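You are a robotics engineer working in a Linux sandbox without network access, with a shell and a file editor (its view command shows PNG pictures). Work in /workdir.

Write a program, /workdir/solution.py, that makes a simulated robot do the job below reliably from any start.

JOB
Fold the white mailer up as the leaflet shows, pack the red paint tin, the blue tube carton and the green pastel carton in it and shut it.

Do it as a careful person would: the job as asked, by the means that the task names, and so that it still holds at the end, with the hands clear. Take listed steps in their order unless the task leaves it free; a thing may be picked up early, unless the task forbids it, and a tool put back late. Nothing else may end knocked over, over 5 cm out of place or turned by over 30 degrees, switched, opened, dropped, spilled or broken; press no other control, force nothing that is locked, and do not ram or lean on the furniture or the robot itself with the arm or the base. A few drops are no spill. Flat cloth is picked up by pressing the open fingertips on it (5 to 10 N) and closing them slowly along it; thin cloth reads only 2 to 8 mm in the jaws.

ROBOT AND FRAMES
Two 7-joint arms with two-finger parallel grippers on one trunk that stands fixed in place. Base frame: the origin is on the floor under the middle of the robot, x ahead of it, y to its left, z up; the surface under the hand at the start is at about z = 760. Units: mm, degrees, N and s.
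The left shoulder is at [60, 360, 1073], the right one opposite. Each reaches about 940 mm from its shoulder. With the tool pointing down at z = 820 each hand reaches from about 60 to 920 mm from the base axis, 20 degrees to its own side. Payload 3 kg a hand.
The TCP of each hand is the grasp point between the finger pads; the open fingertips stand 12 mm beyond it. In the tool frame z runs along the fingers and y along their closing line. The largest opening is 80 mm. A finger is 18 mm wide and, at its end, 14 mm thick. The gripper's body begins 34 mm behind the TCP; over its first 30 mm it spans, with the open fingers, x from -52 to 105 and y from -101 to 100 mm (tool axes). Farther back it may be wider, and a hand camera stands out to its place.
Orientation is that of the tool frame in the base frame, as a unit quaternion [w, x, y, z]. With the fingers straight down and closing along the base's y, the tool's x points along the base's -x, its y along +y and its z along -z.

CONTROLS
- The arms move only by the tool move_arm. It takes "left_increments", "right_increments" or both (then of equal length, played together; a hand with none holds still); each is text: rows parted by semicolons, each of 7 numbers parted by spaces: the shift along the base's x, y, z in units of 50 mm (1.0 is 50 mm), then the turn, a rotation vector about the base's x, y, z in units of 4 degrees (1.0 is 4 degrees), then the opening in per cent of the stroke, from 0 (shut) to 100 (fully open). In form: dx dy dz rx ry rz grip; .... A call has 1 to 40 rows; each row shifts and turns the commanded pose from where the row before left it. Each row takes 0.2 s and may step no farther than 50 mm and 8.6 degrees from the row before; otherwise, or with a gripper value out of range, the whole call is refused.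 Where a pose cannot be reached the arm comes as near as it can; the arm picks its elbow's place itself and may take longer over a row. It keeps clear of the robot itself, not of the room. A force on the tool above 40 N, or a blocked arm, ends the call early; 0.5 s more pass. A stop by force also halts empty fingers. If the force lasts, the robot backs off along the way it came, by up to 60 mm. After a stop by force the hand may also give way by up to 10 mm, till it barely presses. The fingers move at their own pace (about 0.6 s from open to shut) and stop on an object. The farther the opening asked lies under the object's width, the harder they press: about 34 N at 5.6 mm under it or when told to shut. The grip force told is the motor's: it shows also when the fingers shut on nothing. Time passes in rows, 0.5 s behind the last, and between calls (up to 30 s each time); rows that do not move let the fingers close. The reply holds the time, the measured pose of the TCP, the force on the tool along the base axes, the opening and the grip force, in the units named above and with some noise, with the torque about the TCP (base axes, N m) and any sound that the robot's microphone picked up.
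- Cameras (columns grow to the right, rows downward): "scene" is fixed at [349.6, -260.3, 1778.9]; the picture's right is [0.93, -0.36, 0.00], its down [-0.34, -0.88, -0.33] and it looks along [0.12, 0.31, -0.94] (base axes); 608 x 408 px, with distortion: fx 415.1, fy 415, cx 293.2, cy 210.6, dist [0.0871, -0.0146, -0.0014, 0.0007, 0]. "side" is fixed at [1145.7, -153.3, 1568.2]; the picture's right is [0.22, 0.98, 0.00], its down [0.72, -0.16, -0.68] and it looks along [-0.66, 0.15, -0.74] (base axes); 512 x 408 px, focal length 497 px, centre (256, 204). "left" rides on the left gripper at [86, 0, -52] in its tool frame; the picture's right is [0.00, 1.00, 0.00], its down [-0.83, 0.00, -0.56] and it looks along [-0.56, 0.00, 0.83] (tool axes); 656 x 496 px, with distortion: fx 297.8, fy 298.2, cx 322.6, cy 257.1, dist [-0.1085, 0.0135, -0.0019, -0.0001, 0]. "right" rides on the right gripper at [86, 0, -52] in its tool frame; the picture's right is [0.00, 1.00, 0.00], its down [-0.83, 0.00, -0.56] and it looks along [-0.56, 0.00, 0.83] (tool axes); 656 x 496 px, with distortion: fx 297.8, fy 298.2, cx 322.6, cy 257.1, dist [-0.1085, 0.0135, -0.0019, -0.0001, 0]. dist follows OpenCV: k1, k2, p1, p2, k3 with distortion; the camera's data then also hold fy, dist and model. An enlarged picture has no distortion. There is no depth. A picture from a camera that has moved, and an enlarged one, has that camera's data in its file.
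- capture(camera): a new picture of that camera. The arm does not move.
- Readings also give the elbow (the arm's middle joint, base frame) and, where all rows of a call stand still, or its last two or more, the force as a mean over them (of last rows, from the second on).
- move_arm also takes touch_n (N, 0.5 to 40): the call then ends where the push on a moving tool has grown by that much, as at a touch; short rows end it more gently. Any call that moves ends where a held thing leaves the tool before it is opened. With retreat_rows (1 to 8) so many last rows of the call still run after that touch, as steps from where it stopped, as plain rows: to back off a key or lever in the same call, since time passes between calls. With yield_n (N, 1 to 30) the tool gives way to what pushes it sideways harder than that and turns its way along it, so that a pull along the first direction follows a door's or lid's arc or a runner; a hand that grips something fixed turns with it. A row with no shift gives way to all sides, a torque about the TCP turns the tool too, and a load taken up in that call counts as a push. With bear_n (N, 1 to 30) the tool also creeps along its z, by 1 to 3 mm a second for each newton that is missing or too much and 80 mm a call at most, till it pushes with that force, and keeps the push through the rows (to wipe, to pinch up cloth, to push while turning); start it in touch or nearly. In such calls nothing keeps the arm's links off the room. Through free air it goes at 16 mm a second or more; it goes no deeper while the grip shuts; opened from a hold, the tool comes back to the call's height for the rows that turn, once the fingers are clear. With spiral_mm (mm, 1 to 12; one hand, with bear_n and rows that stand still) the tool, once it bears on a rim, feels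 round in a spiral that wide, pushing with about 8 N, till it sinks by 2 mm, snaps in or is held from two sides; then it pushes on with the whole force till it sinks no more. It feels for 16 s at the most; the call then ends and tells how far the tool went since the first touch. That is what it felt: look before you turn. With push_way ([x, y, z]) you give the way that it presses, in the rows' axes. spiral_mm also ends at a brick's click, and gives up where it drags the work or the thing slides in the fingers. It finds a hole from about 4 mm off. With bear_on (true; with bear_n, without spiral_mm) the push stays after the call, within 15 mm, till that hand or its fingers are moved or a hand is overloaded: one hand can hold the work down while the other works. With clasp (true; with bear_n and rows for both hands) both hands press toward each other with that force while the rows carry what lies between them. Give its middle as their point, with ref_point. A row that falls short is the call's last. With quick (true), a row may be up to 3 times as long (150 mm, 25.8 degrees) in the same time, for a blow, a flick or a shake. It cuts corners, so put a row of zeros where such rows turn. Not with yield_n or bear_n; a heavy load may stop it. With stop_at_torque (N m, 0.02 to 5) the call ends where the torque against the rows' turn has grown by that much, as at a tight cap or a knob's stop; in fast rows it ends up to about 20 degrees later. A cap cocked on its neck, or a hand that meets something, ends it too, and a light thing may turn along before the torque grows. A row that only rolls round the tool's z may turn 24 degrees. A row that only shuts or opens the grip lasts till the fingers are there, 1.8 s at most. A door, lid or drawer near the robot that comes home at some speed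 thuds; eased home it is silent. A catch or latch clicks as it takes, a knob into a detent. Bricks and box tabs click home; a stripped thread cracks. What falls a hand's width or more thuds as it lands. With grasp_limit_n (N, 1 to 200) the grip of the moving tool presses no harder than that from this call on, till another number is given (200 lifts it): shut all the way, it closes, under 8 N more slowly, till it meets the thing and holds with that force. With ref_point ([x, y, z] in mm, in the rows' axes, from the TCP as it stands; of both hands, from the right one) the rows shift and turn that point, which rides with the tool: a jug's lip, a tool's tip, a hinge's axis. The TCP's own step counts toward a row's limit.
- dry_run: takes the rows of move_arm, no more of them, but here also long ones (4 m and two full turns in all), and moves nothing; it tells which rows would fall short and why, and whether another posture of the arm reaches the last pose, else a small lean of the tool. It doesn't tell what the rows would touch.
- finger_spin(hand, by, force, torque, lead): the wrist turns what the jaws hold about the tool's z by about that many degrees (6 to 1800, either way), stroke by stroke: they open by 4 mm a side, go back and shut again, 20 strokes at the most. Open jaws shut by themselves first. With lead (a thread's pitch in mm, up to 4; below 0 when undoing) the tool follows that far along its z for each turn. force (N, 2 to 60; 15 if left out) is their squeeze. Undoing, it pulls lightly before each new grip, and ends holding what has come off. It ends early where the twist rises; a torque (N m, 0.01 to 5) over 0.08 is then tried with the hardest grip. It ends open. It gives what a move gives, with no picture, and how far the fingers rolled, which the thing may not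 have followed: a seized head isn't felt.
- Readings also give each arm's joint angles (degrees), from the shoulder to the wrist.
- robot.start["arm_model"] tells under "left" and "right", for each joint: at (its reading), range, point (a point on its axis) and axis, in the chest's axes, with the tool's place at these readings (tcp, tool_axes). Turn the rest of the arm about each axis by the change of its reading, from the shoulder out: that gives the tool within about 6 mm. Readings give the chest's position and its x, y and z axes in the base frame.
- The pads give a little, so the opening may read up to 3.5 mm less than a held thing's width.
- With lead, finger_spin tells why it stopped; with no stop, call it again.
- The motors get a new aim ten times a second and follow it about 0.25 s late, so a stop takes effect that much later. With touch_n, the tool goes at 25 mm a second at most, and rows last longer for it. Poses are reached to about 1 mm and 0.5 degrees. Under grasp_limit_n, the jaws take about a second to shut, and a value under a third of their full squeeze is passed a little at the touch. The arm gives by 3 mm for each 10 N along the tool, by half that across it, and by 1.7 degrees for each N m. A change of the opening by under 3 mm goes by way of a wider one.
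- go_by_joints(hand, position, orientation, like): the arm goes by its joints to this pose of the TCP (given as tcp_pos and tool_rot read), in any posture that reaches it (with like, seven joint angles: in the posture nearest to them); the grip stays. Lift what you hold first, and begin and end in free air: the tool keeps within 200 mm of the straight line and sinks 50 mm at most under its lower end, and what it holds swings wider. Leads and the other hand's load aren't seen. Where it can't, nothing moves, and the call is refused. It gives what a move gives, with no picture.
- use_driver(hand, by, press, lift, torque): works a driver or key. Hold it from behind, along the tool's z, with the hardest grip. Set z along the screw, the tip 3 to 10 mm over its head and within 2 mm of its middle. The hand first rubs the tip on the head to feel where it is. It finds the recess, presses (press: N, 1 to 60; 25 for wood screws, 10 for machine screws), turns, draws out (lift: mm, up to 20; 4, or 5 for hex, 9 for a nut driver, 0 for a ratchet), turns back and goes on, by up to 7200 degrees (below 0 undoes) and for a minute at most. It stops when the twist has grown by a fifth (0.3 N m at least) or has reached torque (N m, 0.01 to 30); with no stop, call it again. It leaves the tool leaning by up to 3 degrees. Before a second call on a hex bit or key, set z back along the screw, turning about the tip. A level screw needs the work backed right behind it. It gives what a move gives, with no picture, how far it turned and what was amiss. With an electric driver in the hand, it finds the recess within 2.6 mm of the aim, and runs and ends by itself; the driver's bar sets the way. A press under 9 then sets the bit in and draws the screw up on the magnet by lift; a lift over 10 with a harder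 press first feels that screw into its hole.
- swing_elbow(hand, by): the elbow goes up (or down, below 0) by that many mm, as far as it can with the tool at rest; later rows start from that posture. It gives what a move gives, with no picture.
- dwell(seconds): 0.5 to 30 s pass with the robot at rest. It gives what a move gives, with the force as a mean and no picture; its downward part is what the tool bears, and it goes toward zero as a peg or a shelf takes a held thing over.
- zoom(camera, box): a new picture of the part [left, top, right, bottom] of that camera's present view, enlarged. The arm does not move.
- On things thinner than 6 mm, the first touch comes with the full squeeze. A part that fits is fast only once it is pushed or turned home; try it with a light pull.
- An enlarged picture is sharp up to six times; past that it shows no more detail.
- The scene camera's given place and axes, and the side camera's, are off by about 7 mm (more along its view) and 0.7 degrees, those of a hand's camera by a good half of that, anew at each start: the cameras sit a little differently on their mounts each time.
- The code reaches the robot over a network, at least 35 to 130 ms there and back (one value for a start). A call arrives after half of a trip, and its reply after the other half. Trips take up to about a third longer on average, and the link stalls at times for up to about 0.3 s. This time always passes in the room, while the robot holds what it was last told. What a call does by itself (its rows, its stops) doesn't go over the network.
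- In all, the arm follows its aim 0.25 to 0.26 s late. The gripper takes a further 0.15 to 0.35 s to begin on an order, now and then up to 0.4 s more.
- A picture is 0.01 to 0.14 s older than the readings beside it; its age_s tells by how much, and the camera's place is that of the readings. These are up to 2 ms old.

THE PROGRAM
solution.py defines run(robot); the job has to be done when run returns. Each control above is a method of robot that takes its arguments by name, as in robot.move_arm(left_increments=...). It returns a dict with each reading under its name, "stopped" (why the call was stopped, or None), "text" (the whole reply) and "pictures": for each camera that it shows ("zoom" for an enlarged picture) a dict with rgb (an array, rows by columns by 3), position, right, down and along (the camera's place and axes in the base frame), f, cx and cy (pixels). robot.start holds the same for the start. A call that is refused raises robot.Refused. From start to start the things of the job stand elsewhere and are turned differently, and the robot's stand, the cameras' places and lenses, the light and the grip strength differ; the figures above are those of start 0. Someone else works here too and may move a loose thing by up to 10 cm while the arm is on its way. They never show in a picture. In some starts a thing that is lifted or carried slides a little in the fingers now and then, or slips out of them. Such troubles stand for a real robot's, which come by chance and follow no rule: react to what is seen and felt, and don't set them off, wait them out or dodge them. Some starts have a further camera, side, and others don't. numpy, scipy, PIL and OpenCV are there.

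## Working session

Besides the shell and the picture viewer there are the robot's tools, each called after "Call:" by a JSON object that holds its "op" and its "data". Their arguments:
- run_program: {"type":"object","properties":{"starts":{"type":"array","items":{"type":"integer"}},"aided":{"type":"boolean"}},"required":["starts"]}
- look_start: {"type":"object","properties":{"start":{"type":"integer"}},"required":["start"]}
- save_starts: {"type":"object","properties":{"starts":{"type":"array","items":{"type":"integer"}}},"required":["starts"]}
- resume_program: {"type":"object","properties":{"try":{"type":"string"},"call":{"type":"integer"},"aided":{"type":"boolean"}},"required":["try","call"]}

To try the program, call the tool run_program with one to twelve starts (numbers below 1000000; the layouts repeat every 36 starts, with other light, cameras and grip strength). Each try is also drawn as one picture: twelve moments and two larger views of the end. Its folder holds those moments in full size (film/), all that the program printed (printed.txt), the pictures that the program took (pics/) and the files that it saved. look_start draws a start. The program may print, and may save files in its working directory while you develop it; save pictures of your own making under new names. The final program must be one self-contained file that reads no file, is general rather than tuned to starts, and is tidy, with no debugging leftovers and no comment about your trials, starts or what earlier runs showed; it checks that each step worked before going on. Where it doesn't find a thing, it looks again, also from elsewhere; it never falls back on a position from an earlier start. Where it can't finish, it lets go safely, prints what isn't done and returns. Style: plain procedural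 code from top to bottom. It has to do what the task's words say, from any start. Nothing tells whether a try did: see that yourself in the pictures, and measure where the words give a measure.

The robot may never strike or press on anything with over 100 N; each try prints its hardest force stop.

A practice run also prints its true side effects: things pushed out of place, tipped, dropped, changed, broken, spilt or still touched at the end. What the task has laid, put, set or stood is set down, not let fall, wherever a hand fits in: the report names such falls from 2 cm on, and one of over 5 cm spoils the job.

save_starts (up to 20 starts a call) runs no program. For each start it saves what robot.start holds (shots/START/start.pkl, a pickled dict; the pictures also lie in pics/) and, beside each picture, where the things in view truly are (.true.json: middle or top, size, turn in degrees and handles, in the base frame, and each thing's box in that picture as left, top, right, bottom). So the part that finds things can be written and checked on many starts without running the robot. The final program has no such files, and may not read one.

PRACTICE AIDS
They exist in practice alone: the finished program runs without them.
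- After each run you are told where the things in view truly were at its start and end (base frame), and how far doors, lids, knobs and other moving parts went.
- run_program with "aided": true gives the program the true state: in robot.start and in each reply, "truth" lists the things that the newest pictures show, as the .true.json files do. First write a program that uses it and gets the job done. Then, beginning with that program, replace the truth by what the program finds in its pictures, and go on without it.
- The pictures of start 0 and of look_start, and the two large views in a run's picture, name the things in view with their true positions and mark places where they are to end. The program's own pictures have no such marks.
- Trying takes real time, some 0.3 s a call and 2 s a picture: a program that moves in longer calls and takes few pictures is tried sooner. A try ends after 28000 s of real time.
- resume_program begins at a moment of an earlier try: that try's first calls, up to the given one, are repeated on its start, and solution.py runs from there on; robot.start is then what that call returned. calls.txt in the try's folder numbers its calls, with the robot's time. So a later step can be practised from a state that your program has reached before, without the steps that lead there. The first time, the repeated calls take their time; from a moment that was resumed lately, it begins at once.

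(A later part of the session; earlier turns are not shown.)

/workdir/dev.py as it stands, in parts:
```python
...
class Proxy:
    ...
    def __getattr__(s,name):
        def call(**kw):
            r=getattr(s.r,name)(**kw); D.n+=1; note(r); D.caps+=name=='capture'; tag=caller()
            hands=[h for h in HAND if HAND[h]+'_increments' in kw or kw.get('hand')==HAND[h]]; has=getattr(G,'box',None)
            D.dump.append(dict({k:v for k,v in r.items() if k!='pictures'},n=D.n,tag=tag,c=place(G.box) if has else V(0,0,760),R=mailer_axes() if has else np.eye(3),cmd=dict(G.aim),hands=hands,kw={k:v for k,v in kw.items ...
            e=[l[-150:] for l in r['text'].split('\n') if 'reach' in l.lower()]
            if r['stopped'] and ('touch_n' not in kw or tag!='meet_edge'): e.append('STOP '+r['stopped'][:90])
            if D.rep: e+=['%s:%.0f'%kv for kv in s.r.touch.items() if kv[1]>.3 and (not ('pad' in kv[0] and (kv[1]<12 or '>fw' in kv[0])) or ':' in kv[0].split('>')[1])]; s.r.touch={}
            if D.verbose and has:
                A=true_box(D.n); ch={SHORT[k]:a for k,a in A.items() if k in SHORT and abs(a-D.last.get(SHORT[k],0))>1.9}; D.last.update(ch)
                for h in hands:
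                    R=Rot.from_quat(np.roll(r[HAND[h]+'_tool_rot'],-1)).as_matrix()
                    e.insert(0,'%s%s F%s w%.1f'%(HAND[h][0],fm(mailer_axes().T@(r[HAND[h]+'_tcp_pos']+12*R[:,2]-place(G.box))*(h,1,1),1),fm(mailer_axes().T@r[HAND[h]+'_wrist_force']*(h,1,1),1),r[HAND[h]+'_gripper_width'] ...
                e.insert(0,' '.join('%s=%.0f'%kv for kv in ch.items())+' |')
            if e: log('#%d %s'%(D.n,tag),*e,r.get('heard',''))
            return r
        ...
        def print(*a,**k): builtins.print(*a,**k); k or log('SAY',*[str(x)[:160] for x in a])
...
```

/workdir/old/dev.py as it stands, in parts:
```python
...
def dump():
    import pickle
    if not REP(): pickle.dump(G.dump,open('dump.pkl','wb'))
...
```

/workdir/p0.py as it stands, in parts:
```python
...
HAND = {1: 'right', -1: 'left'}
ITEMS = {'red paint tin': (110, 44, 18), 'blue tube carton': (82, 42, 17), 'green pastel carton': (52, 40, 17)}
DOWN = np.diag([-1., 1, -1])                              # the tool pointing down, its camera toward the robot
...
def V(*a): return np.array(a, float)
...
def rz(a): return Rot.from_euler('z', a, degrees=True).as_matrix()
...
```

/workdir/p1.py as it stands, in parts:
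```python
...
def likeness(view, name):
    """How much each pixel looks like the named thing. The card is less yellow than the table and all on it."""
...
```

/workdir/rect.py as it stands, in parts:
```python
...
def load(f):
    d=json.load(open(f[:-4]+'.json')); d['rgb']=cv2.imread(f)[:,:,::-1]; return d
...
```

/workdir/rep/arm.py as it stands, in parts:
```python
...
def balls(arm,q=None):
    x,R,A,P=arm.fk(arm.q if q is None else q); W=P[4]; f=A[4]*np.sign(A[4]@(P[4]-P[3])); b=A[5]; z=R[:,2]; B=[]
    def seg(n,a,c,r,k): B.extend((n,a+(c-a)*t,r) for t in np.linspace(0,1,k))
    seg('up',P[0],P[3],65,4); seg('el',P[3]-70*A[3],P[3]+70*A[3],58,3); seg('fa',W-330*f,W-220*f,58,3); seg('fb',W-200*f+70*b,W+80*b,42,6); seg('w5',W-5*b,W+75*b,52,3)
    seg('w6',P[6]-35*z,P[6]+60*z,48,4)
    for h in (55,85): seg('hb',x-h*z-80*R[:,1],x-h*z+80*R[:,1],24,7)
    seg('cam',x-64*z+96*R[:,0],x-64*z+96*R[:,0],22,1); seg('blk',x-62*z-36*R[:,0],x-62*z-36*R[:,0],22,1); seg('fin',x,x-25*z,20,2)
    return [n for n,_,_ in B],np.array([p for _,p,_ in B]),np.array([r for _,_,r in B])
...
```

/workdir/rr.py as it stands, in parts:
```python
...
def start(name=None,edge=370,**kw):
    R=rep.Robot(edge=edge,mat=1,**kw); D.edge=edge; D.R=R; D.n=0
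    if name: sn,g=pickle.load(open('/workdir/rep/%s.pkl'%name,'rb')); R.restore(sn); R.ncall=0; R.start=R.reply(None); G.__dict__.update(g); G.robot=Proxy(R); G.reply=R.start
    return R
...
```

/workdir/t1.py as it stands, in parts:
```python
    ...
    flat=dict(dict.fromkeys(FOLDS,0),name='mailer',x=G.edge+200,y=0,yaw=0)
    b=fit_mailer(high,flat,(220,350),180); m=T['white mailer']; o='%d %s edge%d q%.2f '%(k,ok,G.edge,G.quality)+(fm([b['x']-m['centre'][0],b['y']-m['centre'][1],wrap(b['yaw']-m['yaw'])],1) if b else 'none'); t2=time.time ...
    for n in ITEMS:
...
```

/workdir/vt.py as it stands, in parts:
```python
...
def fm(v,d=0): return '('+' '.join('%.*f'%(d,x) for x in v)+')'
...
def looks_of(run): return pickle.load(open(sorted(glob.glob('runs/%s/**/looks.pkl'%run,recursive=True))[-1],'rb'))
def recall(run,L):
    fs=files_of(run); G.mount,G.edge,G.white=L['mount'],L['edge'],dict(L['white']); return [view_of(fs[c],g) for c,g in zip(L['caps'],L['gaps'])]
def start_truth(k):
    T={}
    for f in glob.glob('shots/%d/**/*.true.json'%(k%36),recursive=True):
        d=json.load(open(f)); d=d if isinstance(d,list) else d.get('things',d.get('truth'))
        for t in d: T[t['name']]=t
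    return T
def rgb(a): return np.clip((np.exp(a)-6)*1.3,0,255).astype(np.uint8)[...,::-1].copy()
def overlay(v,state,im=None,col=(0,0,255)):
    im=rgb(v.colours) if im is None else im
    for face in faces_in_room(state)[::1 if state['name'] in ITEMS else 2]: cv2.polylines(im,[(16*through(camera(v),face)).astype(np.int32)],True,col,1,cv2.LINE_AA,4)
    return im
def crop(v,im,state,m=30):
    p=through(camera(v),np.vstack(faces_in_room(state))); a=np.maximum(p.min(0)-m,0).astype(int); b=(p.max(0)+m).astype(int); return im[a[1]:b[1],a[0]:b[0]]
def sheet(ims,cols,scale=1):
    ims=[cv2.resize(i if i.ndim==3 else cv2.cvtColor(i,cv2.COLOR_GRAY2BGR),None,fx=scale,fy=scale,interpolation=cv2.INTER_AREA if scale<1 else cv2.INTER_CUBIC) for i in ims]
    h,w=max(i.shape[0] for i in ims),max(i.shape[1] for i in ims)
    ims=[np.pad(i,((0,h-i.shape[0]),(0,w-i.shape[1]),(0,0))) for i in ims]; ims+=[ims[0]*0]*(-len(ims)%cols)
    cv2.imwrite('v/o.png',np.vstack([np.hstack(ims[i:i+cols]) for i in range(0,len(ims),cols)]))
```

View /workdir/v/o.png

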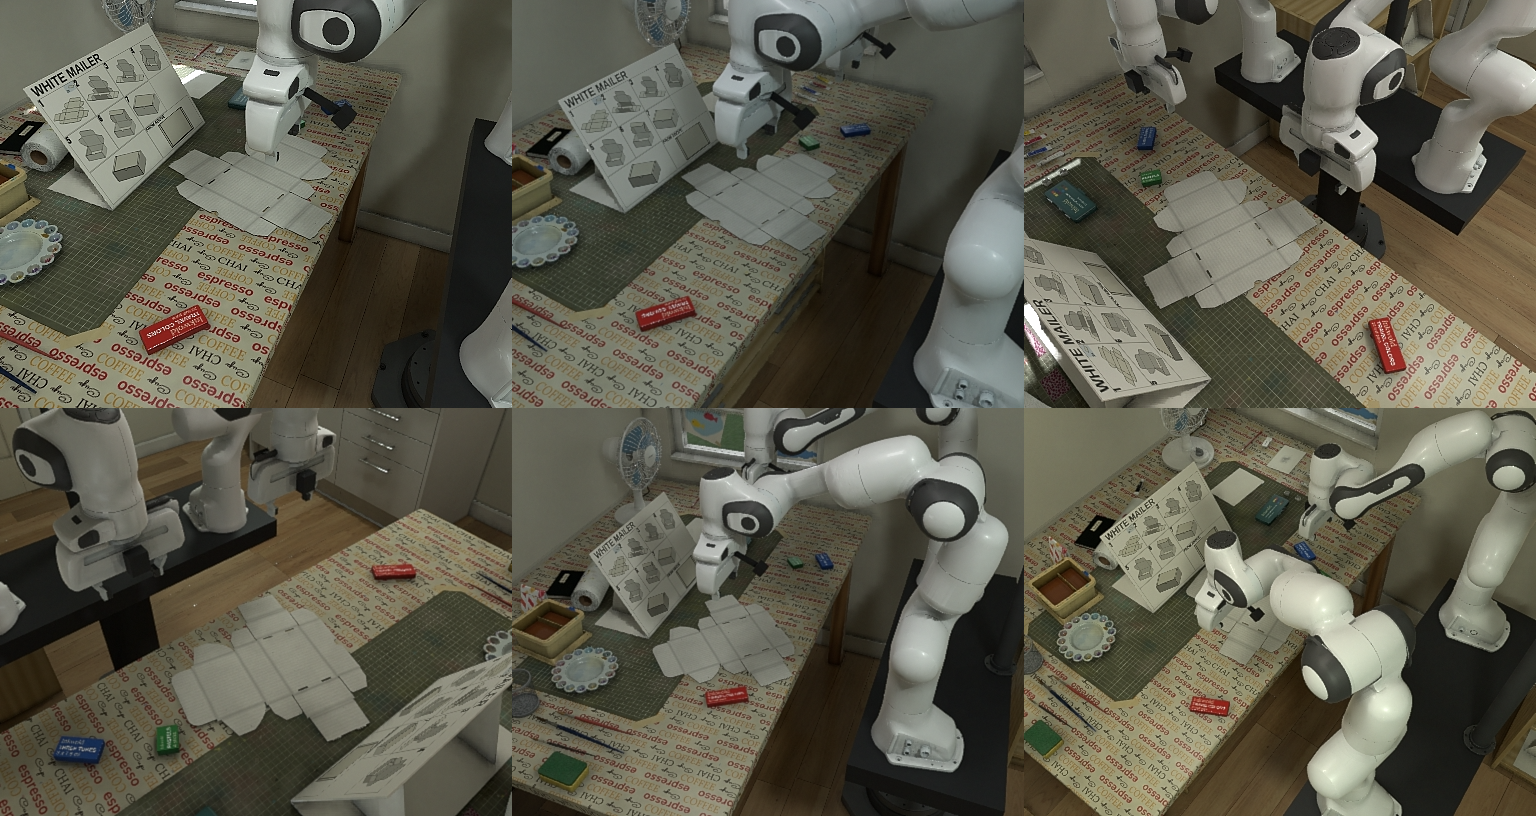

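```bash
cd /workdir; python3 - <<'E'
from vt import *
def hit(k,u,v,z):
    P=pickle.load(open('shots/%d/start.pkl'%k,'rb'))['pictures']['side']; d=V(*P['along'])+V(*P['right'])*(u-P['cx'])/P['f']+V(*P['down'])*(v-P['cy'])/P['f']; p=V(*P['position']); return fm(p+d*(z-p[2])/d[2])
print('3 corner',hit(3,401,74,760),'skirting foot',hit(3,400,238,0),hit(3,440,246,0))
print('39 corner',hit(39,933-512,98,760)); print('20 corner',hit(20,868-512,514-408,760),'27',hit(27,1424-1024,497-408,760))
for k in (1,6,28):
    D=pickle.load(open(sorted(glob.glob('runs/034_start%d/**/dump.pkl'%k,recursive=True))[-1],'rb')); o={}
    for d in D:
        e=d['right_elbow']
        if e[1]<-545: o[d['tag']]=min(o.get(d['tag'],0),round(e[1]))
    print(k,o)
for k in range(36):
    T=start_truth(k); w=T.get('pocket watercolour set') or T.get('watercolour set lid'); print(k,w and round(w['centre'][1]),fm([T[n]['centre'][1] for n in ITEMS]),end=' | ')
E
cat rep/arm.py; sed -n 1,12p tbl_.py | cut -c1-300
```

```text
3 corner (429 -658 760) skirting foot (282 -691 0) (112 -714 0)
39 corner (425 -673 760)
20 corner (413 -734 760) 27 (416 -766 760)
import numpy as np, pickle
from scipy.spatial.transform import Rotation as Rot
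AM=pickle.load(open('/workdir/shots/0/start.pkl','rb'))['arm_model']; CH=np.array([0,0,1073.])
def rot(a,t):
    K=np.array([[0,-a[2],a[1]],[a[2],0,-a[0]],[-a[1],a[0],0]]); return np.eye(3)+np.sin(t)*K+(1-np.cos(t))*K@K
class Arm:
    def __init__(s,h):
        m=AM[h]; s.at=np.array(m['at']); s.ax=np.array(m['axis']); s.ax/=np.linalg.norm(s.ax,axis=1)[:,None]; s.pt=np.array(m['point'])+CH; s.tcp=np.array(m['tcp'])+CH; s.R0=np.array(m['tool_axes']).T
        s.rng=np.array(m['range']); s.q=s.at.copy()
    def fk(s,q):
        R=np.eye(3); t=np.zeros(3); A=[]; P=[]
        for i in range(7):
            a=R@s.ax[i]; p=R@s.pt[i]+t; A.append(a); P.append(p); Q=rot(a,np.radians(q[i]-s.at[i])); R=Q@R; t=Q@(t-p)+p
        return R@s.tcp+t,R@s.R0,np.array(A),np.array(P)
    def ik(s,p,R,W=np.ones(7),k=0,nom=None,L=300,lam=3.,n=8):
        q=s.q.copy()
        for it in range(n):
            x,Q,A,P=s.fk(q); e=np.r_[p-x,L*Rot.from_matrix(R@Q.T).as_rotvec()]
            J=np.vstack([np.cross(A,x-P).T,L*A.T])*W; Ji=J.T@np.linalg.inv(J@J.T+lam**2*np.eye(6)); dq=Ji@e
            hit=((q>=s.rng[:,1]-1e-6)&(dq>0))|((q<=s.rng[:,0]+1e-6)&(dq<0))
            if hit.any(): J=J*~hit; Ji=J.T@np.linalg.inv(J@J.T+lam**2*np.eye(6)); dq=Ji@e
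            if k and it==0: dq+=(np.eye(7)-Ji@J)@(k*np.radians(nom-q))
            q=np.clip(q+np.degrees(W*dq),*s.rng.T)
            if np.linalg.norm(e)<.05 and it: break
        s.q=q; return np.linalg.norm(e)
def balls(arm,q=None):
    x,R,A,P=arm.fk(arm.q if q is None else q); W=P[4]; f=A[4]*np.sign(A[4]@(P[4]-P[3])); b=A[5]; z=R[:,2]; B=[]
    def seg(n,a,c,r,k): B.extend((n,a+(c-a)*t,r) for t in np.linspace(0,1,k))
    seg('up',P[0],P[3],65,4); seg('el',P[3]-70*A[3],P[3]+70*A[3],58,3); seg('fa',W-330*f,W-220*f,58,3); seg('fb',W-200*f+70*b,W+80*b,42,6); seg('w5',W-5*b,W+75*b,52,3)
    seg('w6',P[6]-35*z,P[6]+60*z,48,4)
    for h in (55,85): seg('hb',x-h*z-80*R[:,1],x-h*z+80*R[:,1],24,7)
    seg('cam',x-64*z+96*R[:,0],x-64*z+96*R[:,0],22,1); seg('blk',x-62*z-36*R[:,0],x-62*z-36*R[:,0],22,1); seg('fin',x,x-25*z,20,2)
    return [n for n,_,_ in B],np.array([p for _,p,_ in B]),np.array([r for _,_,r in B])
def gap(L,Rr,ql=None,qr=None):
    n1,p1,r1=balls(L,ql); n2,p2,r2=balls(Rr,qr); d=np.linalg.norm(p1[:,None]-p2[None],axis=2)-r1[:,None]-r2[None]; i,j=np.unravel_index(d.argmin(),d.shape)
    return d.min(),n1[i]+'-'+n2[j]
STARTS={(488.9, 300.2, 1031.3): 3, (504.9, 273.6, 1025.2): 75, (491.8, 336.0, 1088.6): 39, (535.6, 287.8, 1038.0): 23, (662.8, 33.4, 1039.1): 33, (406.9, 56.2, 1061.7): 8, (605.1, 145.5, 1063.8): 5, (607.0, 240.8, 1065.4): 17, (626.1, 210.7, 1024.0): 35, (490.4, 236.0, 1050.0): 147, (587.0, 193.3, 1
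def which(robot): return STARTS.get(tuple(robot.start["left_tcp_pos"]))

LAY={k:{n:(V(*p,760),y) for n,(p,y) in v.items()} for k,v in {0: {'red paint tin': ([487.0, 376.0], -70.0), 'blue tube carton': ([555.0, -341.0], -64.0), 'green pastel carton': ([587.0, -187.0], -100.0)}, 1: {'red paint tin': ([479.0, 394.0], 157.0), 'blue tube carton': ([404.0, -209.0], -29.0), 'grTraceback (most recent call last):
  File "<stdin>", line 9, in <module>
KeyError: 'right_elbow'
```

```bash
cd /workdir; python3 - <<'E'
from vt import *
for k in (1,6,28):
    D=pickle.load(open(sorted(glob.glob('runs/034_start%d/**/dump.pkl'%k,recursive=True))[-1],'rb')); o={}
    for d in D:
        e=d.get('right_elbow')
        if e and e[1]<-545: o[d['tag']]=min(o.get(d['tag'],0),round(e[1]))
    print(k,o)
for k in range(36):
    T=start_truth(k); w=T.get('pocket watercolour set') or T.get('watercolour set lid'); print(k,w and round(w['centre'][1]),fm([T[n]['centre'][1] for n in ITEMS]),end=' | ')
E
```

```text
1 {'survey': -637, 'home': -596, 'sight': -585, 'pick': -595, 'park': -581, 'fold_up': -599, 'fit_mailer': -609, 'bring_to': -576, 'back_wall': -545, 'carry': -550, 'hold_front': -551, 'press': -551, 'back_ear': -559, 'front_ear': -567, 'let_go': -571, 'raise_side': -630, 'wing': -589, 'tuck_flap': -573, 'pack': -566, 'back_off': -606, 'look_for': -571}
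6 {'survey': -639, 'park': -569, 'fit_mailer': -556, 'home': -581, 'let_go': -588, 'hold_front': -554, 'press': -554, 'back_ear': -554, 'front_ear': -554, 'back_off': -606}
28 {'home': -607, 'survey': -638, 'sight': -579, 'pick': -570, 'park': -590, 'fit_mailer': -602, 'carry': -585, 'bring_to': -571, 'back_wall': -552, 'press': -588, 'back_off': -594, 'fold_up': -581, 'hold_front': -590, 'back_ear': -548, 'front_ear': -568, 'let_go': -556}
0 None (376 -341 -187) | 1 -325 (394 -209 -384) | 2 None (269 -457 -338) | 3 -275 (538 -331 -192) | 4 None (469 -309 -251) | 5 None (426 -257 -392) | 6 None (225 -376 -499) | 7 None (279 -388 -197) | 8 None (191 -389 -416) | 9 -325 (452 -335 -369) | 10 -325 (387 -300 -251) | 11 None (306 -315 -230) | 12 None (270 -239 -289) | 13 -375 (280 -274 -358) | 14 None (322 -224 -346) | 15 None (326 -318 -365) | 16 -275 (517 -134 -140) | 17 None (445 -346 -214) | 18 None (390 -216 -241) | 19 None (535 -167 -206) | 20 None (418 -312 -266) | 21 None (492 -132 -219) | 22 -275 (398 -311 -176) | 23 None (423 -274 -121) | 24 None (250 -334 -328) | 25 -325 (255 -254 -373) | 26 None (418 -422 -305) | 27 None (374 -275 -214) | 28 -425 (303 -254 -414) | 29 None (245 -440 -438) | 30 None (329 -174 -348) | 31 None (285 -366 -242) | 32 None (409 -151 -281) | 33 None (203 -410 -464) | 34 None (210 -403 -499) | 35 None (255 -276 -330) | 
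```

```bash
cd /workdir; python3 dv.py 034_start6 202 220 bw,lbe,lfe,low,lwt,liw,wm p; echo; python3 dv.py 034_start1 226 244 bw,lbe,lfe,low,lwt,liw,wm p
```

```text
202meet_edge: 69 - 91 0 -0 0 (0 1 1)-1/0 l(225 1 1) F(4 1 0) w29.6
203meet_edge: 69 - 91 0 -0 0 (0 1 1)-1/0 l(225 1 1) F(4 2 0) w29.6
204raise_side: 69 94 91 4 7 7 (0 1 1)-1/0 l(218 2 14) F(4 1 0) w29.6
205raise_side: 69 94 91 29 12 12 (1 1 1)-1/0 l(178 -3 62) F(2 -1 0) w29.5
206raise_side: - 94 91 90 24 16 (1 2 1)-1/0 l(73 -11 95) F(1 -2 1) w0.0
207raise_side: 70 96 92 90 50 74 (1 2 1)-1/0 l(65 -9 39) F(1 0 3) w47.7
208lock_side: 70 94 93 90 43 95 (1 2 1)-1/0 l(71 -8 34) F(0 1 6) w36.5
209lock_side: 70 89 91 90 38 114 (-1 2 1)-1/0 l(78 -9 32) F(-9 0 9) w24.5
210lock_side: 70 - 91 51 30 61 (0 1 1)-1/0 l(144 -60 128) F(-1 0 0) w29.7
211home: 70 - 91 - - 61 (0 1 1)-1/0 l(253 -47 188) F(0 0 0) w29.7
212let_go: - - 91 51 30 61 (0 1 1)0/0 r(201 -110 148) F(0 0 0) w29.7
213home: - - 91 51 30 61 (0 1 1)0/0 r(250 -44 186) F(0 0 0) w29.7 l(251 -48 187) F(0 0 0) w29.7
214fold_up: - 86 91 51 30 61 (0 1 1)0/0 r(151 -18 326) F(1 0 0) w79.9 l(150 -21 327) F(0 0 0) w79.4
215fold_up: - 86 91 51 30 61 (0 1 1)0/0
216fold_up: - 86 91 51 30 61 (0 1 1)0/0
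217fit_mailer: - 86 91 51 30 61 (0 1 1)0/0 r(150 -110 329) F(0 0 1) w79.9 l(149 -111 328) F(0 0 0) w79.4
218fit_mailer: - 86 91 51 30 61 (0 1 1)0/0
219fit_mailer: - 86 91 51 30 61 (0 1 1)0/0
220fit_mailer: - 86 91 51 30 61 (0 1 1)0/0 r(149 53 328) F(0 0 -1) w79.9 l(150 52 327) F(0 0 -2) w79.4

226meet_edge: 87 - - 0 -0 0 (2 -1 2)0/0 l(224 0 1) F(2 1 -1) w29.8
227meet_edge: 87 - - 0 -0 0 (2 -1 2)0/0 l(223 1 1) F(5 0 0) w29.8
228raise_side: 86 - - 5 7 7 (2 -1 1)0/0 l(216 1 15) F(5 2 0) w30.5
229raise_side: - 93 85 28 13 11 (3 0 1)0/0 l(177 -4 57) F(2 0 0) w29.9
230raise_side: - 93 90 90 23 14 (2 0 1)0/0 l(74 -9 96) F(2 -2 1) w0.0
231raise_side: 85 94 90 90 93 26 (2 0 1)0/0 l(66 -8 41) F(-1 0 3) w47.4
232lock_side: 86 90 90 90 99 39 (2 0 1)0/0 l(72 -8 33) F(-2 0 1) w35.9
233lock_side: 86 90 90 90 70 110 (1 0 1)0/0 l(84 -9 32) F(-2 -1 8) w9.0
234lock_side: 86 90 90 90 82 98 (1 0 1)0/0 l(85 -8 21) F(-1 1 12) w9.5
235lock_side: 86 90 90 90 82 97 (1 0 1)0/0 l(85 -8 21) F(0 0 0) w16.2
236lock_side: 86 90 90 90 89 91 (1 0 1)0/0 l(83 -8 16) F(-1 -2 16) w14.3
237lock_side: 86 - 90 90 88 91 (1 0 1)0/0 l(144 -57 108) F(-1 0 0) w30.3
238home: 86 - 90 - - 91 (1 0 2)0/0 l(260 -12 190) F(0 0 0) w30.3
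239let_go: - - 90 90 88 - (1 0 1)0/0 r(202 -109 147) F(0 0 -1) w29.6
240home: - - 90 90 88 91 (1 0 1)0/0 r(238 -10 188) F(-1 0 -1) w29.6 l(259 -10 187) F(0 0 -1) w30.3
241fold_up: - 89 90 90 88 91 (1 0 1)0/0 r(151 -19 328) F(0 -1 0) w79.8 l(150 -22 326) F(0 0 0) w80.0
242fold_up: - 89 90 90 88 91 (1 0 1)0/0
243fold_up: - 89 90 90 88 91 (1 0 1)0/0
244fit_mailer: - 89 90 90 88 91 (1 0 1)0/0 r(152 -109 328) F(1 0 1) w79.8 l(151 -111 326) F(-1 -1 0) w80.0
```

```bash
cd /workdir; python3 dv.py 034_start6 122 202 bw,lid,lbe,rbe | tr '|' '\n' | awk -F: '{if($2!=p)printf "%s|",$0; p=$2}' | cut -c1-2500; echo; echo; python3 dv.py 034_start1 143 226 bw,lid,lbe,rbe | tr '|' '\n' | awk -F: '{if($2!=p)printf "%s|",$0; p=$2}' | cut -c1-2500; echo; python3 - <<'E'
from vt import *
for r in ('034_start6','034_start1','034_start28'):
  print(r,[(L['n'],round(L['res']['back']),L['truth'].get('back'),round(L['res']['lid']),L['truth'].get('lid')) for L in looks_of(r) if L['kind']=='mailer' and L['res'] and L['res']['back']])
E
```

```text
122back_wall: - 9 -9 -9 | 123home: 86 9 - -9 | 127fit_mailer: - 9 - -9 | 130fit_mailer: 86 9 -9 -9 | 133home: 86 9 - -9 | 134carry: 84 8 -9 - | 135carry: 82 8 -9 - | 136home: - - -9 - | 137bring_to: - 8 -9 -9 | 140fit_mailer: - 8 - - | 143fit_mailer: - 8 -9 -9 | 146home: - - - -9 | 147hold_front: 81 8 -9 - | 150back_ear: - - -9 -9 | 151back_ear: 63 6 - 154 | 153back_ear: 66 - - 89 | 154back_ear: - 6 -9 89 | 155front_ear: 66 - -9 89 | 159home: 66 6 -9 89 | 160let_go: - - -9 - | 161home: - - - 89 | 162fold_up: - 6 -9 89 | 165fit_mailer: - 6 - 89 | 168fit_mailer: - 6 -9 89 | 171home: - - - 89 | 172hold_front: 68 6 - 89 | 175back_ear: - - -9 89 | 176back_ear: 63 6 161 89 | 178back_ear: 66 - 94 89 | 179back_ear: - 6 94 89 | 180front_ear: 66 - 94 89 | 184home: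 66 6 94 89 | 185let_go: - - - 89 | 187fold_up: - 6 94 89 | 196home: - - - 89 | 197hold_front: 69 6 94 89 | 200raise_side: 69 - - 89 | |


143back_wall: 86 8 -8 - | 144home: - 8 -8 -8 | 148fit_mailer: - 8 - -8 | 151fit_mailer: 86 8 -8 -8 | 154home: - 8 -8 -8 | 155carry: 84 8 -8 - | 156carry: 82 8 -8 - | 157home: - - -8 -8 | 158bring_to: - 8 -8 -8 | 161fit_mailer: - 8 - - | 164fit_mailer: 82 8 -8 -8 | 167home: - - -8 -8 | 169hold_front: 81 8 -8 - | 172back_ear: - - -8 -8 | 173back_ear: 68 7 - 165 | 175back_ear: 68 7 - 96 | 177front_ear: 68 - -8 96 | 181home: 68 7 -8 96 | 183let_go: - - - 96 | 184home: - - -8 96 | 185fold_up: - 7 -8 96 | 188fit_mailer: - 7 - 96 | 191fit_mailer: 68 7 -8 96 | 194home: - - -8 96 | 195hold_front: 69 7 - 96 | 198back_ear: - - -8 96 | 199back_ear: 63 6 159 96 | 200back_ear: 63 6 163 96 | 201back_ear: 65 - 93 96 | 202back_ear: - 6 93 96 | 203front_ear: 66 - 93 96 | 207home: 66 6 93 96 | 208let_go: - - - 96 | 210fold_up: - 6 93 96 | 216fit_mailer: 66 6 93 96 | 219home: - - - 96 | 220hold_front: 68 6 93 96 | 223stand_back_wall: 87 7 - 96 | |

034_start6 [(132, 89, 86.4, 7, 8.6), (145, 85, None, 7, 7.8), (170, 102, None, 1, 6.5), (195, 103, None, 0, 6.2), (222, 105, None, -8, 6.1), (278, 97, None, 2, 6.1)]
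034_start1 [(153, 88, 86.3, 7, 8.4), (166, 84, 82.3, 7, 7.8), (193, 75, 68.3, 0, 6.7), (218, 71, 66.1, 0, 6.1), (249, 90, None, 4, 7.0), (280, 86, None, 7, 7.1), (301, 86, None, 7, 5.1), (342, 90, None, -55, -52.7), (366, 90, None, -54, -52.6), (413, 90, None, -53, -52.6), (437, 90, None, -53, -52.6), (471, 90, None, 11, 6.9)]
034_start28 [(188, 84, 77.3, 0, 8.1), (201, 80, 74.5, 0, 7.8), (227, 68, None, -4, 7.4), (252, 68, None, -4, 6.8), (311, 74, None, 17, 24.7), (341, 82, None, 13, 24.7)]
```

```bash
cd /workdir; cat > t3.py <<'E'
from vt import *
ims=[]
for spec in sys.argv[2:]:
    run,n,ks=spec.split(':'); L=[l for l in looks_of(run) if l['n']==int(n)][0]; vs=recall(run,L); st={**L['state'],**(L['truth'] or {})}
    for k in ks:
        v=vs[int(k)]; m=cv2.cvtColor((likeness(v,st['name'])*v.seen*200+40*(1-v.seen)).astype(np.uint8),cv2.COLOR_GRAY2BGR)
        ims+=[crop(v,rgb(v.colours),st),crop(v,overlay(v,st,m),st)]
sheet(ims,4,float(sys.argv[1]))
E
python3 t3.py 1.2 034_start6:195:024 034_start1:322:024
```

```text
(no output)
```

View /workdir/v/o.png

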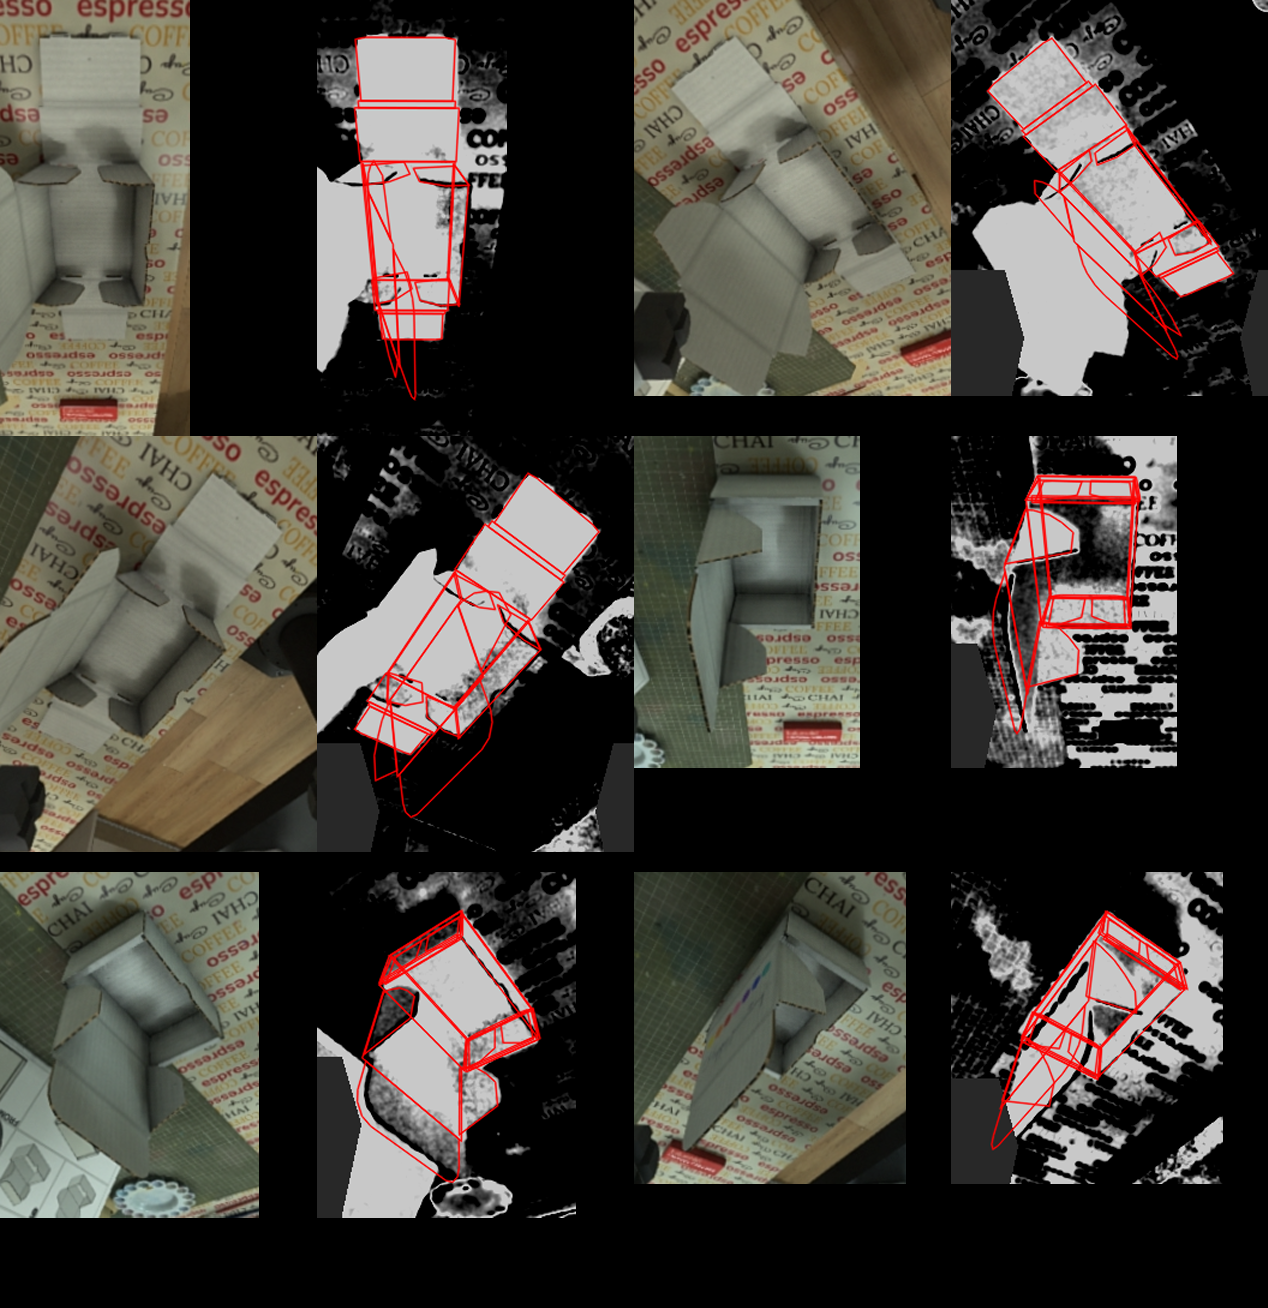

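```bash
cd /workdir; python3 dv.py 034_start28 161 174 fw,bw,lid,tf,wm p; echo; python3 dv.py 034_start28 253 268 fw,bw,lid,lbe,lfe,low,lwt,liw,wm p; echo; python3 dv.py 034_start1 439 456 bw,lid,tf,llw,rlw,wm p
```

```text
161home: - - 1 1 (1 0 2)0/0 r(174 165 189) F(0 1 1) w79.6 l(286 -33 186) F(0 0 0) w80.0
162back_wall: 80 0 1 - (1 0 2)0/0 l(168 -8 8) F(-2 -1 1) w46.0
163press: 80 0 1 - (1 0 2)0/0 l(168 -8 5) F(1 -2 4) w46.0
164press: 80 0 1 - (1 0 2)0/0 l(168 -8 5) F(2 -6 18) w46.0
165back_wall: 80 0 1 1 (1 0 2)0/0 r(-15 288 6) F(0 0 1) w30.6
166meet_edge: 80 0 1 1 (1 0 2)0/0 r(-14 288 3) F(0 1 0) w30.6 STOP
167meet_edge: 80 0 1 1 (1 0 2)0/0 r(-14 281 3) F(-1 2 0) w30.6
168meet_edge: 80 0 1 1 (1 0 2)0/0 r(-14 281 3) F(0 4 0) w30.5
169back_wall: 80 4 6 1 (1 -2 2)-1/0 r(-12 271 19) F(2 6 1) w31.0
170back_wall: 80 42 14 4 (2 -3 2)-1/0 r(-10 184 147) F(0 2 0) w30.4
171back_wall: 79 141 21 1 (4 4 1)0/0 r(3 -15 55) F(-5 0 8) w12.2 STOPn row 29 (right hand): the force on the tool passed its limit at 4
172back_off: 79 142 18 1 (8 3 1)0/0 r(2 -14 58) F(-4 -1 6) w26.5
173back_off: 79 108 10 1 (9 0 1)-1/0 r(26 17 109) F(0 1 0) w27.8
174back_off: 79 78 8 1 (9 -1 1)-1/0 r(73 38 253) F(0 0 -1) w28.0

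253home: - - - - 88 0 -0 0 (-1 -2 1)-0/0 r(250 -55 185) F(0 0 1) w80.1 l(250 -55 187) F(0 1 0) w80.1
254hold_front: 89 61 7 89 88 - - - (-1 1 2)1/0 r(52 -54 41) F(-1 0 0) w3.1
255press: 89 61 7 89 88 - - - (-2 1 1)1/0 r(52 -53 40) F(1 -1 7) w3.1
256press: 89 61 7 89 88 - - - (-2 1 1)1/0 r(51 -53 40) F(1 -2 12) w3.1
257stand_back_wall: 90 60 25 - 88 - - - (-1 1 1)-0/0 l(174 119 203) F(0 0 0) w0.0
258stand_back_wall: 90 60 25 - 88 - - - (-1 1 1)-0/0 l(199 120 203) F(-1 0 0) w0.0
259raise_side: 90 60 - - 87 0 1 1 (-1 1 1)-0/0 l(233 2 5) F(0 -1 0) w30.0
260meet_edge: 90 60 - - 87 0 1 1 (-2 1 1)-0/0 l(234 1 0) F(1 0 1) w30.0 STOP
261meet_edge: 90 60 - - 87 0 1 1 (-1 1 1)-0/0 l(227 1 1) F(3 0 0) w30.0
262meet_edge: 90 60 - - 87 0 1 1 (-1 1 1)-0/0 l(226 1 1) F(4 2 0) w29.9
263raise_side: 90 60 - - 87 6 7 7 (-1 1 1)1/0 l(218 1 15) F(3 2 2) w30.3
264raise_side: 90 - - 89 87 28 14 14 (-1 1 1)-0/0 l(178 -4 62) F(2 0 1) w30.0
265raise_side: 90 - - 92 90 90 25 16 (-1 2 1)-0/0 l(73 -10 95) F(0 -1 2) w0.4
266raise_side: 89 63 - 95 94 90 50 52 (-2 3 4)-0/1 l(65 -7 60) F(0 -1 0) w52.6 STOPn row 13 (left hand): the force on the tool passed its limit at 44
267back_off: 89 63 - 94 90 90 50 49 (-2 3 2)-0/1 l(64 -7 60) F(0 -1 1) w68.4
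268back_off: 89 - 25 89 88 - 31 30 (-2 3 2)1/1 l(63 -7 129) F(0 0 0) w68.4

439lie_down: - - - 88 91 (1 -3 1)-1/0 l(210 20 170) F(0 -1 0) w80.0
440shut: 87 -53 - 88 - (1 -3 1)-1/0 l(82 -7 80) F(1 0 1) w50.0
441press: 87 -53 - 88 - (1 -3 1)-1/0 l(82 -7 75) F(0 0 0) w50.0
442press: 87 -53 - 88 - (1 -3 1)-1/0 l(80 -6 70) F(0 -3 17) w50.2
443lie_down: 87 -53 - 88 91 (1 -3 1)-1/0 r(210 19 170) F(-1 0 -1) w80.1
444shut: 87 -53 58 87 91 (1 -3 1)-1/0 r(58 152 71) F(0 0 -1) w0.0
445shut: - 45 - 88 90 (1 -3 1)-2/0 r(56 16 116) F(0 1 0) w0.0
446shut: - 38 62 88 90 (2 -5 1)-3/0 r(54 -33 141) F(0 -1 1) w48.6
447shut: - 40 76 88 90 (2 -5 1)-3/0 r(55 -36 135) F(-1 0 0) w48.5
448shut: - 40 91 88 90 (2 -5 1)-3/0 r(55 -31 128) F(-1 -1 2) w48.2
449shut: - 39 105 88 90 (2 -5 1)-3/0 r(55 -22 122) F(-1 -2 3) w48.7
450shut: - 38 118 88 90 (2 -5 1)-3/0 r(56 -14 116) F(2 -3 2) w48.7
451shut: - 40 125 88 90 (2 -5 1)-3/0 r(55 -9 110) F(1 -3 2) w48.7
452shut: - 40 126 87 90 (2 -5 1)-3/0 r(55 -12 104) F(-1 1 9) w48.9
453shut: - 40 126 87 90 (2 -5 1)-3/0 r(55 -13 101) F(-1 8 26) w50.3
454shut: - 40 127 87 90 (2 -5 1)-3/0 r(55 -12 102) F(-2 1 8) w49.4 STOPn row 3 (right hand): the force on the tool passed its limit at 43
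455back_off: - 31 - 87 90 (2 -4 1)-3/0 r(55 -12 102) F(-1 1 2) w66.0
456back_off: - - - 87 90 (4 -9 1)-6/0 r(122 -18 115) F(0 0 1) w66.1
```

```bash
cd /workdir; python3 - <<'E'
from vt import *
D=pickle.load(open(sorted(glob.glob('runs/034_start1/**/dump.pkl',recursive=True))[-1],'rb'))
def sh(k): k=k.replace('white mailer ',''); return ''.join(w[0] for w in k.split()) if ' ' in k else k
for d in D:
    if d['n'] in (442,445,446,451,452,453,454,475,476,479,480,485,486,487,488,489,490,491,492):
        T={sh(t['name']):t for t in d['truth']}; m=T.get('wm'); o=str(d['n'])
        R=rz(m['yaw']) if m else d['R']; c=V(*m['centre'][:2],760) if m else d['c']
        for s in (1,-1):
            h=HAND[s]; q=d[h+'_tool_rot']; Q=Rot.from_quat([*q[1:],q[0]]).as_matrix()
            o+=' %s%s F%s T%s'%(h[0],fm(R.T@(d[h+'_tcp_pos']+12*Q[:,2]-c)),fm(R.T@d[h+'_wrist_force']),fm(R.T@d[h+'_torque']*1000))
        print(o,*['%s=%.0f'%(k,T[k]['now']) for k in ('lid','tf','llw','rlw','lwt') if k in T])
E
```

```text
442 r(240 -3 186) F(0 1 0) T(-20 -0 0) l(-81 -4 70) F(-0 -3 17) T(-176 -203 -30) lid=-53 llw=88 lwt=91
445 r(55 20 116) F(0 1 0) T(-1 40 10) l(-81 -5 70) F(-0 -1 19) T(-234 -188 -110) lid=45 llw=88 rlw=90 lwt=94
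446 r(53 -26 141) F(-0 -1 1) T(-53 57 40) l(-82 -5 70) F(1 -3 18) T(-110 -186 -130) lid=38 tf=62 llw=88 rlw=90 lwt=94
451 r(53 -2 110) F(1 -3 2) T(-21 19 -10) l(-82 -4 70) F(-0 -2 17) T(-118 -227 -10) lid=40 tf=125 llw=88 rlw=90 lwt=94
452 r(53 -5 104) F(-1 1 9) T(206 91 30) l(-82 -4 70) F(1 -2 17) T(-89 -205 -60) lid=40 tf=126 llw=87 rlw=90 lwt=95
453 r(53 -6 101) F(-2 8 26) T(707 267 -50) l(-82 -4 70) F(2 2 19) T(-50 -193 -40) lid=40 tf=126 llw=87 rlw=90 lwt=95
454 r(53 -5 102) F(-2 1 8) T(197 60 -50) l(-83 -4 70) F(-1 -0 4) T(-39 -22 -20) lid=40 tf=127 llw=87 rlw=90 lwt=95
475 r(234 26 189) F(-1 1 1) T(9 11 10) l(-84 -7 72) F(1 -0 0) T(-21 8 10) lid=7 tf=73 llw=87 rlw=90 lwt=95
476 r(234 26 190) F(0 -0 1) T(10 1 -20) l(-84 -6 70) F(-1 -0 17) T(-75 -149 -10) lid=7 tf=73 llw=87 rlw=90 lwt=95
479 r(52 18 118) F(2 1 1) T(-8 -21 -20) l(-84 -6 70) F(-1 -1 18) T(-52 -176 40) lid=40 tf=73 llw=88 rlw=90 lwt=94
480 r(54 -29 139) F(-0 -0 1) T(-12 19 20) l(-84 -6 70) F(-0 0 17) T(-64 -158 -50) lid=40 tf=73 llw=88 rlw=90 lwt=94
485 r(52 -5 108) F(-0 -3 2) T(-54 35 10) l(-84 -6 70) F(-0 -0 18) T(-40 -195 0) lid=41 tf=123 llw=88 rlw=90 lwt=94
486 r(52 -9 101) F(-1 -1 4) T(125 53 -20) l(-84 -6 70) F(0 -1 18) T(-73 -169 -20) lid=47 tf=123 llw=88 rlw=90 lwt=94
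487 r(52 -15 94) F(-2 1 3) T(104 61 80) l(-84 -6 70) F(-1 -0 18) T(20 -189 50) lid=56 tf=121 llw=88 rlw=90 lwt=94
488 r(52 -18 87) F(-1 -1 7) T(253 77 -30) l(-84 -6 70) F(-1 0 17) T(-27 -224 -40) llw=88 rlw=90 lwt=94
489 r(53 -31 89) F(-0 1 1) T(-31 7 0) l(-85 -6 70) F(-1 -0 17) T(-50 -196 -80) llw=88 rlw=90 lwt=94
490 r(52 -47 73) F(1 -0 2) T(34 64 -20) l(-85 -6 70) F(-0 -1 18) T(-22 -173 100) llw=88 rlw=90 lwt=94
491 r(53 -47 67) F(1 -1 10) T(303 82 0) l(-84 -6 70) F(-1 1 17) T(-36 -135 10) llw=88 rlw=90 lwt=94
492 r(210 27 168) F(0 -0 -1) T(2 -20 -20) l(-84 -6 70) F(-0 -1 17) T(-23 -163 -30) lid=91 tf=88 llw=88 rlw=90 lwt=94
```

```bash
cd /workdir; cat > a6.py <<'E'
from vt import *
sys.path.insert(0,'rep'); from arm import *
A=Arm('right')
def wall(q): n,p,r=balls(A,np.array(q,float)); k=(p[:,1]-r).argmin(); return round((p[:,1]-r)[k]),n[k],fm(A.fk(np.array(q,float))[3][3])
if __name__=='__main__':
    print(wall([-85,62,117,130,-52,90,-81]),wall([-75,44,92,133,-52,62,4]))
    for k in (1,6,28):
        D=pickle.load(open(sorted(glob.glob('runs/034_start%d/**/dump.pkl'%k,recursive=True))[-1],'rb')); o={}
        for d in D:
            if 'right_joint angles' in d:
                w=wall(d['right_joint angles'])[0]
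                if w<-640: o[d['tag']]=min(o.get(d['tag'],0),w)
        print(k,o)
    # the self-motion at the home pose
    p,R=V(540,-250,960),rz(45)@DOWN; A.q=V(-75,44,92,133,-52,62,4)
    for i in range(40):
        A.ik(p,R,k=.06,nom=V(8,0,5,138,0,43,-32))
        if i%2==0 and i<26: print(fm(A.q),wall(A.q))
E
python3 a6.py
```

```text
(-699, 'el', '(156 -614 1254)') (-655, 'el', '(196 -549 1302)')
1 {'home': -686, 'survey': -713, 'sight': -692, 'pick': -703, 'park': -689, 'fold_up': -682, 'fit_mailer': -693, 'bring_to': -664, 'back_wall': -656, 'carry': -655, 'hold_front': -655, 'press': -655, 'back_ear': -650, 'front_ear': -660, 'let_go': -674, 'raise_side': -710, 'meet_edge': -649, 'wing': -672, 'tuck_flap': -662, 'pack': -679, 'in_box': -642, 'back_off': -710, 'look_for': -682, 'lie_down': -650, 'shut': -650}
6 {'home': -677, 'survey': -714, 'park': -680, 'sight': -657, 'pick': -657, 'fit_mailer': -651, 'back_wall': -647, 'carry': -650, 'hold_front': -648, 'press': -648, 'let_go': -678, 'back_off': -688}
28 {'home': -688, 'survey': -713, 'sight': -679, 'pick': -673, 'park': -698, 'fit_mailer': -685, 'carry': -681, 'bring_to': -659, 'back_wall': -656, 'press': -680, 'back_off': -678, 'fold_up': -661, 'hold_front': -680, 'front_ear': -655, 'let_go': -655}
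(-75 41 92 133 -49 60 3) (-646, 'el', '(192 -538 1313)')
(-76 36 91 134 -44 56 -1) (-630, 'el', '(185 -517 1331)')
(-76 31 91 134 -40 54 -4) (-614, 'el', '(179 -498 1344)')
(-76 27 91 135 -36 51 -6) (-599, 'el', '(174 -481 1354)')
(-77 24 91 135 -32 50 -9) (-586, 'el', '(170 -466 1362)')
(-77 21 90 136 -29 48 -11) (-574, 'el', '(166 -452 1368)')
(-77 19 91 136 -26 47 -13) (-563, 'el', '(163 -441 1372)')
(-77 17 91 136 -24 47 -15) (-555, 'el', '(161 -431 1375)')
(-77 15 91 136 -22 46 -16) (-547, 'el', '(159 -423 1378)')
(-78 14 91 136 -20 46 -18) (-541, 'el', '(157 -417 1380)')
(-78 13 91 136 -18 45 -19) (-536, 'el', '(155 -411 1381)')
(-78 12 91 136 -17 45 -19) (-531, 'el', '(154 -407 1382)')
(-78 12 91 136 -16 45 -20) (-528, 'el', '(153 -403 1383)')
```

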